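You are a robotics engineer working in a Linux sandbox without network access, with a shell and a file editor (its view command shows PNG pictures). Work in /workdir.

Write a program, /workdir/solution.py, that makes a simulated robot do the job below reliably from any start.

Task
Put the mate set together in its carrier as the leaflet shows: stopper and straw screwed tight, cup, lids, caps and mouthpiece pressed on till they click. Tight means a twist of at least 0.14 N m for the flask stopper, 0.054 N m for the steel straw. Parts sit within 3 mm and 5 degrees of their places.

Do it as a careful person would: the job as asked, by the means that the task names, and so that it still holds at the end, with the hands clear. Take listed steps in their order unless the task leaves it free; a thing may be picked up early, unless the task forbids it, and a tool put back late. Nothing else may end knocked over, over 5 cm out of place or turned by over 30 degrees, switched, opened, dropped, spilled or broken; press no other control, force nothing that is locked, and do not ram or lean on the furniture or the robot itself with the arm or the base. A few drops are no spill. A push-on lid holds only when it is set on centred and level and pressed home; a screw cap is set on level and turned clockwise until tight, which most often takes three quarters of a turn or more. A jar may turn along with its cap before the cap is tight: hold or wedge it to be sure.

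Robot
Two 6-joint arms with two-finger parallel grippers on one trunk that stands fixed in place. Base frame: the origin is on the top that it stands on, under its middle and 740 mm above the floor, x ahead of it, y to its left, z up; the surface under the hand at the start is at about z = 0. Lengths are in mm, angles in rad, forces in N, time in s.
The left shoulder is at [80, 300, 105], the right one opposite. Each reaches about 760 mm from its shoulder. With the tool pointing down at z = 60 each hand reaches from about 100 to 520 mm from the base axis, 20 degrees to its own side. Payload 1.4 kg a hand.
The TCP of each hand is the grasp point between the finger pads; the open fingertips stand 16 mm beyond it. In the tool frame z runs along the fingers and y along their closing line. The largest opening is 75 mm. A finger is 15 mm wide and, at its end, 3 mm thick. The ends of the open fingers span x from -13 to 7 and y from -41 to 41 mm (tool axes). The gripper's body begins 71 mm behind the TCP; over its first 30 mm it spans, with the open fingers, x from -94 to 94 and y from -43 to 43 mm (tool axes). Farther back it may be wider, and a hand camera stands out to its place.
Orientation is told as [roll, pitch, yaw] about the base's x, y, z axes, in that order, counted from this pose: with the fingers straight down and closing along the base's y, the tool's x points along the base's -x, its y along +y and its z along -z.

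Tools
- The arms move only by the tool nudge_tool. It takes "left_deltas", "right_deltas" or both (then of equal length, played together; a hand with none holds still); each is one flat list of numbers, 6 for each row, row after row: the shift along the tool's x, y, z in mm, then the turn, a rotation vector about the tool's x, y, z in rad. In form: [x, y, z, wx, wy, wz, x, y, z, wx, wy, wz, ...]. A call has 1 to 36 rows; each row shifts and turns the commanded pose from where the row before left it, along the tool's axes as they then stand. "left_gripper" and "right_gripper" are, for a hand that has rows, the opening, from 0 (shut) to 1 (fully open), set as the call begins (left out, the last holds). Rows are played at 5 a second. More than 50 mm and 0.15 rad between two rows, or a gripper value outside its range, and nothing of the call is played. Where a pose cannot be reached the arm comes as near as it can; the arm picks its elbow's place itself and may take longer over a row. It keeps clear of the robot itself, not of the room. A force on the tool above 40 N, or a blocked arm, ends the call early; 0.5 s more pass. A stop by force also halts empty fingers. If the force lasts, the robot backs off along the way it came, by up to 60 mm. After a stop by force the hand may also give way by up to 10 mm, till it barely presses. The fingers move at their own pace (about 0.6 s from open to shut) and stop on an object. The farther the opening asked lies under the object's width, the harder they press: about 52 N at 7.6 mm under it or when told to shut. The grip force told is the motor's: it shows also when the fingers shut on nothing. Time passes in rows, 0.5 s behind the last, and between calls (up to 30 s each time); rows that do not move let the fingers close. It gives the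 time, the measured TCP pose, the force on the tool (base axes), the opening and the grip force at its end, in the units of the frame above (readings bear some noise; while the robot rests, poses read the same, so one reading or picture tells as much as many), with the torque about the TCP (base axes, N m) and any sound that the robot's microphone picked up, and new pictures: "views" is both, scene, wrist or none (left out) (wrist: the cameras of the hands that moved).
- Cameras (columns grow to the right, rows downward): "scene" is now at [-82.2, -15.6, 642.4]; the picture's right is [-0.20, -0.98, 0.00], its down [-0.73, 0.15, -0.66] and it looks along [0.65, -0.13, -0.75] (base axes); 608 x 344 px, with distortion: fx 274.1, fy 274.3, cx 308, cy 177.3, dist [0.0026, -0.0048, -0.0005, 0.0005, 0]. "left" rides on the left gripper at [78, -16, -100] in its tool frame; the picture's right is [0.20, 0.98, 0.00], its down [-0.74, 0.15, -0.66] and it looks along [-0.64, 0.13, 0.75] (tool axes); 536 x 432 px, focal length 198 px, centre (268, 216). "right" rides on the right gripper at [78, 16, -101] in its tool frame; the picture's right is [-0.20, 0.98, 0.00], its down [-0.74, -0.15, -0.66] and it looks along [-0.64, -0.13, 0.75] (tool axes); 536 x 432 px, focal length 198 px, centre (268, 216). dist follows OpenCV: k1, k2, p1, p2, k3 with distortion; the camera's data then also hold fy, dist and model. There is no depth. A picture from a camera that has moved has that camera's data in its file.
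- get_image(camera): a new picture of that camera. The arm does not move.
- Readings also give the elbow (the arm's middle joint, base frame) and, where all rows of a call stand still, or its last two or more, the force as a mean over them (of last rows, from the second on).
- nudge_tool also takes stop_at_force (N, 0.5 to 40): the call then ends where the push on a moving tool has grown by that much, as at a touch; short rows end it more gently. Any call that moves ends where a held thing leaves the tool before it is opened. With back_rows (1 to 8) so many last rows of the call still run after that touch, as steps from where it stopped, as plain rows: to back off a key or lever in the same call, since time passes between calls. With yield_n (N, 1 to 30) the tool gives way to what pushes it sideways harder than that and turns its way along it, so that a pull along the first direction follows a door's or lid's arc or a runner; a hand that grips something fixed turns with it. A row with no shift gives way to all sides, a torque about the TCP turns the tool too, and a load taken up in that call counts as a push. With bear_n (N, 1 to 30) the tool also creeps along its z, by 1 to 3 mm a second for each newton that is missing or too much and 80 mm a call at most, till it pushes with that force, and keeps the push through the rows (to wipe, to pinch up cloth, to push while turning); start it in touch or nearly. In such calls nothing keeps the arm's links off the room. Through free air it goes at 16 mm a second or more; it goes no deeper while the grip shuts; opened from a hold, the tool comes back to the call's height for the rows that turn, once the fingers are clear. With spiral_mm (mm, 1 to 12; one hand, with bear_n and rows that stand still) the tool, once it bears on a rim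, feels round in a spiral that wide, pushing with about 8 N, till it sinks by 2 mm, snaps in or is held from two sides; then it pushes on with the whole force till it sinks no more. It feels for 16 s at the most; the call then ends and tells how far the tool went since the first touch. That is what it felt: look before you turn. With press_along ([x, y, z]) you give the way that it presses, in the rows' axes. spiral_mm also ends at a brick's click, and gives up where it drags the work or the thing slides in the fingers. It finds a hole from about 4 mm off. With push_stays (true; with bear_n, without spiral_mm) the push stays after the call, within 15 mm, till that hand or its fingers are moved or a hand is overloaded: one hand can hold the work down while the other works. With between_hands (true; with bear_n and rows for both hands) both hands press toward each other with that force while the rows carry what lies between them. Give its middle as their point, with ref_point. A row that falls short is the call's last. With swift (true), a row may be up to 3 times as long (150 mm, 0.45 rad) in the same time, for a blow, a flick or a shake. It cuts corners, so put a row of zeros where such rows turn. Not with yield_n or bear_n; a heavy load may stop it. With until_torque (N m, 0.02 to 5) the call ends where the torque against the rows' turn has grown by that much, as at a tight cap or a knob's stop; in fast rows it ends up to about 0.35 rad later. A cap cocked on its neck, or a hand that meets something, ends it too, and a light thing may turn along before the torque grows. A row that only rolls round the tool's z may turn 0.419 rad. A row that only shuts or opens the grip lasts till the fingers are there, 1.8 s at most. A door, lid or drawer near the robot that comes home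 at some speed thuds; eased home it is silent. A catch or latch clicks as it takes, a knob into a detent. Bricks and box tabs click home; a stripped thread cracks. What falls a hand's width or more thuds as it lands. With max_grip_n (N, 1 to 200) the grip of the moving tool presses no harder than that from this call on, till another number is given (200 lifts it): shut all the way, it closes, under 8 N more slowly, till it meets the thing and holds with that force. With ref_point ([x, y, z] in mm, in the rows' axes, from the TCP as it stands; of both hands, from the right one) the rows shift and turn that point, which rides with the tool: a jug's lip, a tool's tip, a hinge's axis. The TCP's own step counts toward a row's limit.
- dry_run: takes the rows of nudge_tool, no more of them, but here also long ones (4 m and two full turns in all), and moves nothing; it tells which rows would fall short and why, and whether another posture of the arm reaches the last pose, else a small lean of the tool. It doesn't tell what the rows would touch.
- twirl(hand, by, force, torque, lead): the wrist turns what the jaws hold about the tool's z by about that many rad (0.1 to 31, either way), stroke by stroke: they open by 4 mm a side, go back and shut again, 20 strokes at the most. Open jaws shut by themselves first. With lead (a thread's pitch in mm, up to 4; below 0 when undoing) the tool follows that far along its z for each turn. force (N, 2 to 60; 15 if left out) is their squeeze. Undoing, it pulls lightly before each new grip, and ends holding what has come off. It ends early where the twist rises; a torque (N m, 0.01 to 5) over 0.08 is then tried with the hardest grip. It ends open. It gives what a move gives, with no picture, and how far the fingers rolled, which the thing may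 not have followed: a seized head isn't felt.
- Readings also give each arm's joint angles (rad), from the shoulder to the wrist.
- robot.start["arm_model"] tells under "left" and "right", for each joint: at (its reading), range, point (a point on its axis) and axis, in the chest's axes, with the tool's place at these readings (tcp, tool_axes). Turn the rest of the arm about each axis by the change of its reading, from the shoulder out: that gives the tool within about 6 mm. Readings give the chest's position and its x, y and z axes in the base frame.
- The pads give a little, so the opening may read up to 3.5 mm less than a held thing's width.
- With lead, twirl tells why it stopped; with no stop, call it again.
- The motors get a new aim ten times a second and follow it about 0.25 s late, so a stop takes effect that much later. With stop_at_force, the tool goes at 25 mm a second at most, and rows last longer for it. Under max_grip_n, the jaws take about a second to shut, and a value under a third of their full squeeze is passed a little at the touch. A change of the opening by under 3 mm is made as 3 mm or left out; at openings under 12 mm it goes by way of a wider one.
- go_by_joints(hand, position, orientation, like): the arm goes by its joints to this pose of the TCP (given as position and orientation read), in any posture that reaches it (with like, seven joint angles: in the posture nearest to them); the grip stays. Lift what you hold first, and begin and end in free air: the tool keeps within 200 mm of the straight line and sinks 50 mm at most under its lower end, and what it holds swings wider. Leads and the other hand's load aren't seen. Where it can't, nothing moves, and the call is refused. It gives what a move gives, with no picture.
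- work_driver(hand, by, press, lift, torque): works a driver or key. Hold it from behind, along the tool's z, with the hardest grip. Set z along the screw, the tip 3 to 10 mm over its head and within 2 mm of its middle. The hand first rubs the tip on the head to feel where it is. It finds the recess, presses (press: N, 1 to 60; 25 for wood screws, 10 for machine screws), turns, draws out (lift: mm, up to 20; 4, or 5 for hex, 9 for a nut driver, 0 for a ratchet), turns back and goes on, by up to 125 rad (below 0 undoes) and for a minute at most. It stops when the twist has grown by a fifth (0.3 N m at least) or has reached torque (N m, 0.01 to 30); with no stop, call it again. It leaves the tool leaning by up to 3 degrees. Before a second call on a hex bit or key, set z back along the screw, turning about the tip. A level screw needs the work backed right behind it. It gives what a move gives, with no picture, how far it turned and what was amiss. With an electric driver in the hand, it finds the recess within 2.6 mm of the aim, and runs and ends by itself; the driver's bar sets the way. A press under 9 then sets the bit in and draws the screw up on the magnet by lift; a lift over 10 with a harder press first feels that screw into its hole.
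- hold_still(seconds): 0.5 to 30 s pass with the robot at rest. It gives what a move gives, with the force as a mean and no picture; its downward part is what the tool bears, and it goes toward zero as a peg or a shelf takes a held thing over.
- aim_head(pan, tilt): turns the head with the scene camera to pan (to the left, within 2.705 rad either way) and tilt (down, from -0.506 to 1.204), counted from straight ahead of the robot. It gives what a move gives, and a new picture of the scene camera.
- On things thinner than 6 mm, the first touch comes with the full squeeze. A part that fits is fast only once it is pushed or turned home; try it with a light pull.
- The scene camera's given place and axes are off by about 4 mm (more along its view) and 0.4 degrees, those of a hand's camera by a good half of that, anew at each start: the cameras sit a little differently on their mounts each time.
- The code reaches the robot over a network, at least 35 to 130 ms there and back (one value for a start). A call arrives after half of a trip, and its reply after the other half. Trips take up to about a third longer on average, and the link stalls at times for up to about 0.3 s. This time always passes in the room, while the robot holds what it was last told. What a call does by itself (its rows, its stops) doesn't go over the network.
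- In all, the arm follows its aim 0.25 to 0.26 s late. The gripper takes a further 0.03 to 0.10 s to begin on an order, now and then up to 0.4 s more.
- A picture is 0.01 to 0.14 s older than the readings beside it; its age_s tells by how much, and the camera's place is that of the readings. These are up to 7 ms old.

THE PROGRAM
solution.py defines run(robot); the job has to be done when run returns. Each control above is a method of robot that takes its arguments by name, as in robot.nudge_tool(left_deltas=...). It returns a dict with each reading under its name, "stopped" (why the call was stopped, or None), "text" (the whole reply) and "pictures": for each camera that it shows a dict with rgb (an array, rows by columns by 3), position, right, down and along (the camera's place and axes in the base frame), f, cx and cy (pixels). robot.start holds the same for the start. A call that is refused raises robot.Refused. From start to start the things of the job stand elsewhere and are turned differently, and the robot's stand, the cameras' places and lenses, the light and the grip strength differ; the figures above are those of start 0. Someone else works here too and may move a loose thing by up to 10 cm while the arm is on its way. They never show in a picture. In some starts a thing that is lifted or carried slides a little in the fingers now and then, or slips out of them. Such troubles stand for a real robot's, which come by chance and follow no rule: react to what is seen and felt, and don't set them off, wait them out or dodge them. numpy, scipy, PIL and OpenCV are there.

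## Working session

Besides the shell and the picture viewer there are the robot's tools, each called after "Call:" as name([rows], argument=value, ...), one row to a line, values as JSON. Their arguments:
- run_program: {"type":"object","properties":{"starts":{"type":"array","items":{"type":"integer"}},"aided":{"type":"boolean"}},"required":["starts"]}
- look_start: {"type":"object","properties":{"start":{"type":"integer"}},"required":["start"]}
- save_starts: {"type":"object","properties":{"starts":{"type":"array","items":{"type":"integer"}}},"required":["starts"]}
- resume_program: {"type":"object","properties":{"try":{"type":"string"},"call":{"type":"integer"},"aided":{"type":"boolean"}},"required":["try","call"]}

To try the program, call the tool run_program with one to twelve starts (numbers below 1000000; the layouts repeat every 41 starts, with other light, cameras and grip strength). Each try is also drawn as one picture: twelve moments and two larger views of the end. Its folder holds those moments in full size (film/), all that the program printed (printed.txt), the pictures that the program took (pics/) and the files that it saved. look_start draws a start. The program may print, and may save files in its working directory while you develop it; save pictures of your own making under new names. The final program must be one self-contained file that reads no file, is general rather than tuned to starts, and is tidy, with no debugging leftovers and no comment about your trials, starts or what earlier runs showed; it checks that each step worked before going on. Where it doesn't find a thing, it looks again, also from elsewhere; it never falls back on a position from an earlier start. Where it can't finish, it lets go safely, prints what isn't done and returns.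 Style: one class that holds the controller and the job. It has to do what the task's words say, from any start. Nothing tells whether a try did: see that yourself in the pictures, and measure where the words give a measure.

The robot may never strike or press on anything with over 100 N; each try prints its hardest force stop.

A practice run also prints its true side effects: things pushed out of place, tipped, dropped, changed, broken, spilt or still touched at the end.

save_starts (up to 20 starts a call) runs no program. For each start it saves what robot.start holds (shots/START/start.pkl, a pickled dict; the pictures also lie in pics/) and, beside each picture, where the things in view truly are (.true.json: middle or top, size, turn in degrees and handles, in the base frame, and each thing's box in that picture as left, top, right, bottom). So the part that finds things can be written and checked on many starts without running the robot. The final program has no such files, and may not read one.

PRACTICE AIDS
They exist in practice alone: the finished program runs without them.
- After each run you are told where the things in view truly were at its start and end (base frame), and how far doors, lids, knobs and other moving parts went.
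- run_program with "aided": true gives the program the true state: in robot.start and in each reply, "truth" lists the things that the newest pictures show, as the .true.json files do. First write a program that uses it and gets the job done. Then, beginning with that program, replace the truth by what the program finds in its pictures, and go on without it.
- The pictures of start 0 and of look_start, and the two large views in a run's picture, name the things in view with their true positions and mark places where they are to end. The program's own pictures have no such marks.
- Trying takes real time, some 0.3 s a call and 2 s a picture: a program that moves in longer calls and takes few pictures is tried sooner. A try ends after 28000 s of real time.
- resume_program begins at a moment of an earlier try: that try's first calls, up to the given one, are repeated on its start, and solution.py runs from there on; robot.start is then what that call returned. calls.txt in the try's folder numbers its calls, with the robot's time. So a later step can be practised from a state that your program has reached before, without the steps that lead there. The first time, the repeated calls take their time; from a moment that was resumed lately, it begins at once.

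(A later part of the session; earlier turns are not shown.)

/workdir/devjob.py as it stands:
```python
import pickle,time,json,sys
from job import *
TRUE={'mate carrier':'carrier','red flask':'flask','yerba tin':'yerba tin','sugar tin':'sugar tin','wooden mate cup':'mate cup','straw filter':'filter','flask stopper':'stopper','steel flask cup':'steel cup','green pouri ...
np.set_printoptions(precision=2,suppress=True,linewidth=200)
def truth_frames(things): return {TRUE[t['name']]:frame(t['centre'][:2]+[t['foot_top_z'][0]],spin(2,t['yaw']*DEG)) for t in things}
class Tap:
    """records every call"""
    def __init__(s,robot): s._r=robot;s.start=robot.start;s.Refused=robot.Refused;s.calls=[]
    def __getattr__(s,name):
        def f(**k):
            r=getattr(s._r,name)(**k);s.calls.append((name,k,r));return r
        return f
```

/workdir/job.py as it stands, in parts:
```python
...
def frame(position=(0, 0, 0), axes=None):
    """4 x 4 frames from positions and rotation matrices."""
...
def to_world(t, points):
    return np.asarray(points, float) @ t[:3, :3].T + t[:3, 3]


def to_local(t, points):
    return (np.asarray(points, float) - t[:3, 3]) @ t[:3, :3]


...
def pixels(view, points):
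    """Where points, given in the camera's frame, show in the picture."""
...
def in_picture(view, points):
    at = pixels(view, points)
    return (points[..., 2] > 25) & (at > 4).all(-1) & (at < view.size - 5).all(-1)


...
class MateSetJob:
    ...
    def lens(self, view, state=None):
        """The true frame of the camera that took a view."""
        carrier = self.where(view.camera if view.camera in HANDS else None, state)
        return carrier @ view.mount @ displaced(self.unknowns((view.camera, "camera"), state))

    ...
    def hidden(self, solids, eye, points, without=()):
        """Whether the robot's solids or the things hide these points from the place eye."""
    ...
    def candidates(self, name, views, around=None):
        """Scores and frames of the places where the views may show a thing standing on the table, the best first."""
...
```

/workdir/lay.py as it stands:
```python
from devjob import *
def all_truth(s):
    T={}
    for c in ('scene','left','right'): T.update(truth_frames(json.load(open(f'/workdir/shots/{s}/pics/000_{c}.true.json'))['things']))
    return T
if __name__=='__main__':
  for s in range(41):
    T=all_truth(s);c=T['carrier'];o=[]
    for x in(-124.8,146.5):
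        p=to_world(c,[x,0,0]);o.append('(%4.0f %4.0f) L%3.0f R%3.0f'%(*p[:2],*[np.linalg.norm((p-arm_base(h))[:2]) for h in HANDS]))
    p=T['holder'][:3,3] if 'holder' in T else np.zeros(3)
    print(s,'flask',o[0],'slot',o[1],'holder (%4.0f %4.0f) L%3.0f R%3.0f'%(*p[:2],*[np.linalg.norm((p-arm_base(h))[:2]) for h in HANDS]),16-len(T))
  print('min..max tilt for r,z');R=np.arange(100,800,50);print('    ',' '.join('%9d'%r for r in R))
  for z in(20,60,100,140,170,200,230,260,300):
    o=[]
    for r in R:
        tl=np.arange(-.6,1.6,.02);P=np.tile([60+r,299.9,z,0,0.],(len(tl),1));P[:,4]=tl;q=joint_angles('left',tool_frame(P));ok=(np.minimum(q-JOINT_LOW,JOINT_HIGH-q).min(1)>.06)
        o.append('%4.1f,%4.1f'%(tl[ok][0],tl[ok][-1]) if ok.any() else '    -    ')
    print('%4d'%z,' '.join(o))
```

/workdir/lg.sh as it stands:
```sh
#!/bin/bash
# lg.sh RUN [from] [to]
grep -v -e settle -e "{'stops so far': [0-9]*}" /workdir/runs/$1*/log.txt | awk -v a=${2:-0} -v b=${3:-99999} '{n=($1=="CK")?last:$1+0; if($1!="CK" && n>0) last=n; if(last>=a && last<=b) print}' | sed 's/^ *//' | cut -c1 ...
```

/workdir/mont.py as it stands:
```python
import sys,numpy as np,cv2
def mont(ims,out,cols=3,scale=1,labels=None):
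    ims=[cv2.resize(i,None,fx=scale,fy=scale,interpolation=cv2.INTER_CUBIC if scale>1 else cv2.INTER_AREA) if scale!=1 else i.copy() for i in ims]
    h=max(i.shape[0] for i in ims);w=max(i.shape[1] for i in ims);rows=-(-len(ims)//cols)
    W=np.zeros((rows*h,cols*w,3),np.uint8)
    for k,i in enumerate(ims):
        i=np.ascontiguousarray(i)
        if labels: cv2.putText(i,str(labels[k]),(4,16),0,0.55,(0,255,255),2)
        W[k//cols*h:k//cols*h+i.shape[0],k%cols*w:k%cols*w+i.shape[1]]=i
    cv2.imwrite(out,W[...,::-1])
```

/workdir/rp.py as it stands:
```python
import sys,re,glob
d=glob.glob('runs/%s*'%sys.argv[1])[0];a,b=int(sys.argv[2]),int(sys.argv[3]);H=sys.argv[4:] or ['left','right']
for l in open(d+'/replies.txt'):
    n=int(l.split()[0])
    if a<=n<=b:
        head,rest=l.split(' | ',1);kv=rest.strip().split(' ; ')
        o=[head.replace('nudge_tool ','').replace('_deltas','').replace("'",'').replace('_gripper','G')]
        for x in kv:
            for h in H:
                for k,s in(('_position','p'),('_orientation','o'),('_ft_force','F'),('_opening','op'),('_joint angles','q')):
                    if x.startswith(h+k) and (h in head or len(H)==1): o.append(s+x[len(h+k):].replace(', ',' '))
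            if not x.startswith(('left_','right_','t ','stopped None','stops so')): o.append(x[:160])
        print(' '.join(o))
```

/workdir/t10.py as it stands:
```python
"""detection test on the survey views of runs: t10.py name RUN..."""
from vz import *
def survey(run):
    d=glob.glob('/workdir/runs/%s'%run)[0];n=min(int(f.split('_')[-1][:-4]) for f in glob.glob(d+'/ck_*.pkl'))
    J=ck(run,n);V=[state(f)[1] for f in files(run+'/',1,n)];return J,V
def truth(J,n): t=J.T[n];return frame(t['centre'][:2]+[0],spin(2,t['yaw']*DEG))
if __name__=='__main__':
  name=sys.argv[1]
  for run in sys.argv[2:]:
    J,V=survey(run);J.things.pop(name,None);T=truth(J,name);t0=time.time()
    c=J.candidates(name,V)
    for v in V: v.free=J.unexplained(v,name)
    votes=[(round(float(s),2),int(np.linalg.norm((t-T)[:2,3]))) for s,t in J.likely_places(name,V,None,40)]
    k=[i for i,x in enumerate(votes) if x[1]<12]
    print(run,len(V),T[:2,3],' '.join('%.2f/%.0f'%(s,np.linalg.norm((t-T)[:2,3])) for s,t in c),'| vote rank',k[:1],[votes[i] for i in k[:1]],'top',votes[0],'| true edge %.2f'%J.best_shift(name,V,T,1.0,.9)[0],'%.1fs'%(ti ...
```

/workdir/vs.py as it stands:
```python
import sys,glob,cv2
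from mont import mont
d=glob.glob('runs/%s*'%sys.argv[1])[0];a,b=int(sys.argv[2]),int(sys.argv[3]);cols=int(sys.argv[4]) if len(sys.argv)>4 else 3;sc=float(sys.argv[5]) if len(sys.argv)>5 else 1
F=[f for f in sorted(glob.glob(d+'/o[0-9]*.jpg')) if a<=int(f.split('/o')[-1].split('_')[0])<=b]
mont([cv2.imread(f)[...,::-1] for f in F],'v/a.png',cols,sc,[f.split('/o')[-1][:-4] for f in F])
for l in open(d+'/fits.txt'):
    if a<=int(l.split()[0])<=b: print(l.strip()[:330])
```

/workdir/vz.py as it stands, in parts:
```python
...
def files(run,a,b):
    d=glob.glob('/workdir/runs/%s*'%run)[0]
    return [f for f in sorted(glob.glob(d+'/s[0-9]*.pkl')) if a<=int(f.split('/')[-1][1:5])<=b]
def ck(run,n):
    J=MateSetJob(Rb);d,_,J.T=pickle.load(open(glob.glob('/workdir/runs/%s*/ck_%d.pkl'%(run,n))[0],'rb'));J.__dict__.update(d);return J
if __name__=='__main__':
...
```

```bash
cd /workdir; sed -i "s#files(run+'/',1,n)#files(run+'[/]'*0,1,n)#" t10.py; sed -i "s#d=glob.glob('/workdir/runs/%s\*'%run)\[0\]#d=sorted(glob.glob('/workdir/runs/%s*'%run))[0]#" vz.py; sed -i "s#glob.glob('/workdir/runs/%s\*/ck_%d.pkl'%(run,n))\[0\]#sorted(glob.glob('/workdir/runs/%s*/ck_%d.pkl'%(run,n)))[0]#" vz.py; sed -i "s#glob.glob('runs/%s\*'%sys.argv\[1\])\[0\]#sorted(glob.glob('runs/%s*'%sys.argv[1]))[0]#" rp.py vs.py; sed -i 's#/workdir/runs/$1\*/log.txt#/workdir/runs/$1/log.txt#' lg.sh
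export OMP_NUM_THREADS=1; (python t10.py filter 023_start{0,1,2,3} 024_start{4,6,7} > o1.txt 2>&1 & python t10.py filter 025_start{1,2,3,8,9,10} > o2.txt 2>&1; wait); cat o1.txt o2.txt
```

```text
Traceback (most recent call last):
  File "/workdir/t10.py", line 15, in <module>
    print(run,len(V),T[:2,3],' '.join('%.2f/%.0f'%(s,np.linalg.norm((t-T)[:2,3])) for s,t in c),'| vote rank',k[:1],[votes[i] for i in k[:1]],'top',votes[0],'| true edge %.2f'%J.best_shift(name,V,T,1.0,.9)[0],'%.1fs'%(time.time()-t0),flush=True)
                                                                                                                                                    ~~~~~^^^
IndexError: list index out of range
025_start1 9 [515. -51.] 0.64/646 0.63/1 0.59/653 | vote rank [5] [(0.43, 1)] top (0.59, 638) | true edge 0.20 0.8s
025_start2 14 [523.  55.] 0.61/644 0.61/664 0.61/664 | vote rank [] [] top (0.54, 658) | true edge 0.24 1.2s
025_start3 9 [ 461. -186.] 0.95/2 0.91/3 0.85/2 | vote rank [0] [(0.61, 3)] top (0.61, 3) | true edge 0.35 0.7s
025_start8 9 [ 264. -374.] 0.77/4 0.76/2 0.74/2 | vote rank [0] [(0.57, 2)] top (0.57, 2) | true edge 0.24 0.7s
025_start9 8 [ 263. -274.] 0.84/1 0.83/3 0.83/3 | vote rank [0] [(0.58, 6)] top (0.58, 6) | true edge 0.30 0.6s
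025_start10 9 [ 214. -436.] 0.71/23 0.71/21 0.62/26 | vote rank [] [] top (0.56, 290) | true edge 0.19 0.6s
```

```bash
cd /workdir; cat > t9.py <<'E'
from t10 import *
ims=[];L=[]
def crops(J,V,t,tag,n=5):
    o=[]
    for v in V:
        c=to_local(v.lens,to_world(t,[[0,0,28]]))
        if in_picture(v,c)[0] and not J.hidden(v.robot,v.lens[:3,3],to_world(t,[[0,0,45]]),['filter'])[0]: o.append((c[0,2]/v.focal[0],v,c))
    o.sort(key=lambda x:x[0])
    for z,v,c in o[:n]:
        h=50/z;c=pixels(v,c)[0];k=80/h;M=np.array([[k,0,80-k*c[0]],[0,k,80-k*c[1]]]);im=cv2.warpAffine(v.rgb,M,(160,160),flags=cv2.INTER_CUBIC)
        ims.append(im[::-1,::-1].copy() if v.camera in HANDS else im);L.append(tag+v.camera[0]+'%.1f'%z)
    for _ in range(n-len(o[:n])): ims.append(np.zeros((160,160,3),np.uint8));L.append('')
for run in sys.argv[1:]:
    J,V=survey(run);J.things.pop('filter',None);T=truth(J,'filter');c=[t for s,t in J.candidates('filter',V) if np.linalg.norm((t-T)[:2,3])>10]
    crops(J,V,T,run[9:]+' ',6);crops(J,V,c[0] if c else frame([-999,0,0]),'F',3)
mont(ims,'v/a.png',9,1,L)
E
python t9.py 025_start{1,2,3,8,9,10} 024_start{4,6,7}
```

```text
(no output)
```

View /workdir/v/a.png

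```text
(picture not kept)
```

```bash
cd /workdir
cat > t9.py <<'E'
from lay import *
P=[];F=[]
for s in range(41):
    for n,t in all_truth(s).items():
        if n not in('leaflet','carrier','straw','mouthpiece'): P.append(t[:2,3])
        if n=='filter': F.append(t[:2,3])
P=np.array(P);print(P.min(0),P.max(0),np.sort(P[:,0])[:12],np.sort(np.linalg.norm(P,axis=1))[:8]);print(np.array(F).astype(int).tolist())
H=np.histogram2d(P[:,0],P[:,1],[np.arange(100,701,100),np.arange(-750,751,100)])[0];print(H[::-1,::-1].astype(int))
E
python t9.py
cat > t11.py <<'E'
"""coverage of the survey views"""
from t10 import *
def cover(J,V,G,z=40):
    C=np.zeros(len(G))
    for v in V:
        p=np.c_[G,np.full(len(G),z)];c=to_local(v.lens,p);ok=in_picture(v,c)&~J.hidden(v.robot,v.lens[:3,3],p,list(J.things))
        res=np.linalg.norm(c,axis=1)/v.focal[0];dip=np.arcsin((v.lens[2,3]-z)/np.linalg.norm(c,axis=1))
        C+=ok*((res<3.3)&(dip>.55))
    return C
xs,ys=np.arange(650,99,-50),np.arange(700,-701,-50);G=np.array([[x,y] for x in xs for y in ys],float)
if __name__=='__main__':
    J,V=survey(sys.argv[1]);print([v.camera for v in V])
    for r in cover(J,V,G).reshape(len(xs),-1).astype(int): print(''.join('%2d'%x for x in r))
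E
python t11.py 025_start10
```

```text
[  80. -720.] [683. 674.] [ 80. 129. 139. 155. 160. 172. 174. 176. 180. 181. 186. 189.] [155.   158.42 167.36 206.49 234.44 256.9  260.02 266.51]
[[364, -11], [515, -51], [523, 55], [461, -186], [192, -76], [411, -241], [274, -235], [280, -209], [264, -374], [263, -274], [217, -229], [398, -171], [377, -20], [406, -416], [259, -337], [570, -201], [372, -553], [474, -293], [450, -120], [369, -567], [304, -235], [421, 29], [548, -611], [518, -463], [398, -480], [244, -152], [217, -207], [379, 19], [382, -120], [269, -183], [628, -372], [213, -503], [342, -111], [451, -215], [477, -24], [419, 148], [395, -452], [486, -464]]
[[ 0  0  2  3  1  3  3  0  0  0  3  4  4  0  0]
 [ 0  1  5  8  9 11  3  3  7  5  5  9  9  4  1]
 [ 0  1  5 12 10 22 15 16 16 20 19 14 10  2  0]
 [ 1  1  3 11 15 12 15 11 14 10 17  8 13  2  1]
 [ 0  0  4  7  4 11  3  1  1 12  7  8  6  1  0]
 [ 0  1  1  1  3  2  0  1  3  2  1  0  0  0  0]]
['scene', 'left', 'left', 'left', 'left', 'right', 'right', 'right', 'right']
 0 0 0 0 0 0 0 0 1 1 1 2 2 1 0 1 2 2 1 1 1 0 0 0 0 0 0 0 0
 0 0 0 0 1 2 3 3 3 2 2 3 3 3 4 3 3 3 2 2 3 3 3 1 1 0 0 0 0
 0 0 1 1 1 3 3 3 3 3 2 3 4 4 4 4 4 3 2 3 3 3 3 3 1 1 1 0 0
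 1 1 1 1 2 3 3 3 3 2 2 3 4 4 4 4 4 4 2 3 3 3 3 3 2 1 1 1 1
 1 1 1 2 2 2 3 3 3 2 2 3 5 5 5 5 5 3 2 2 3 3 3 2 2 2 1 1 1
 1 1 1 2 2 2 3 3 2 3 2 3 5 5 5 5 5 3 2 3 2 3 3 2 2 2 1 1 1
 1 1 1 2 2 2 2 1 1 2 3 4 5 5 5 5 5 4 3 2 1 1 2 2 2 2 1 1 1
 1 1 1 2 2 1 1 1 1 1 2 4 4 5 5 5 4 4 2 1 1 1 1 2 2 2 1 1 1
 1 1 1 1 0 0 1 1 1 1 2 3 3 3 5 4 3 3 2 1 1 1 1 0 1 1 1 1 1
 1 1 1 0 0 0 0 1 1 1 2 2 2 2 3 2 2 2 2 1 1 1 0 0 0 1 1 1 1
 1 1 0 0 0 0 0 0 1 1 1 2 2 2 2 2 2 2 1 1 1 0 0 0 0 0 0 1 1
 0 0 0 0 0 0 0 0 0 1 1 2 2 2 1 2 2 2 1 1 0 0 0 0 0 0 0 0 0
```

```bash
cd /workdir && wc -l src/*.py
```

```text
   236 src/10_geometry.py
   222 src/20_shapes.py
    45 src/22_parts.py
   174 src/25_pictures.py
   120 src/30_state.py
   218 src/40_motion.py
   346 src/50_seeing.py
   126 src/55_plans.py
   294 src/60_handling.py
    83 src/80_job.py
  1864 total
```

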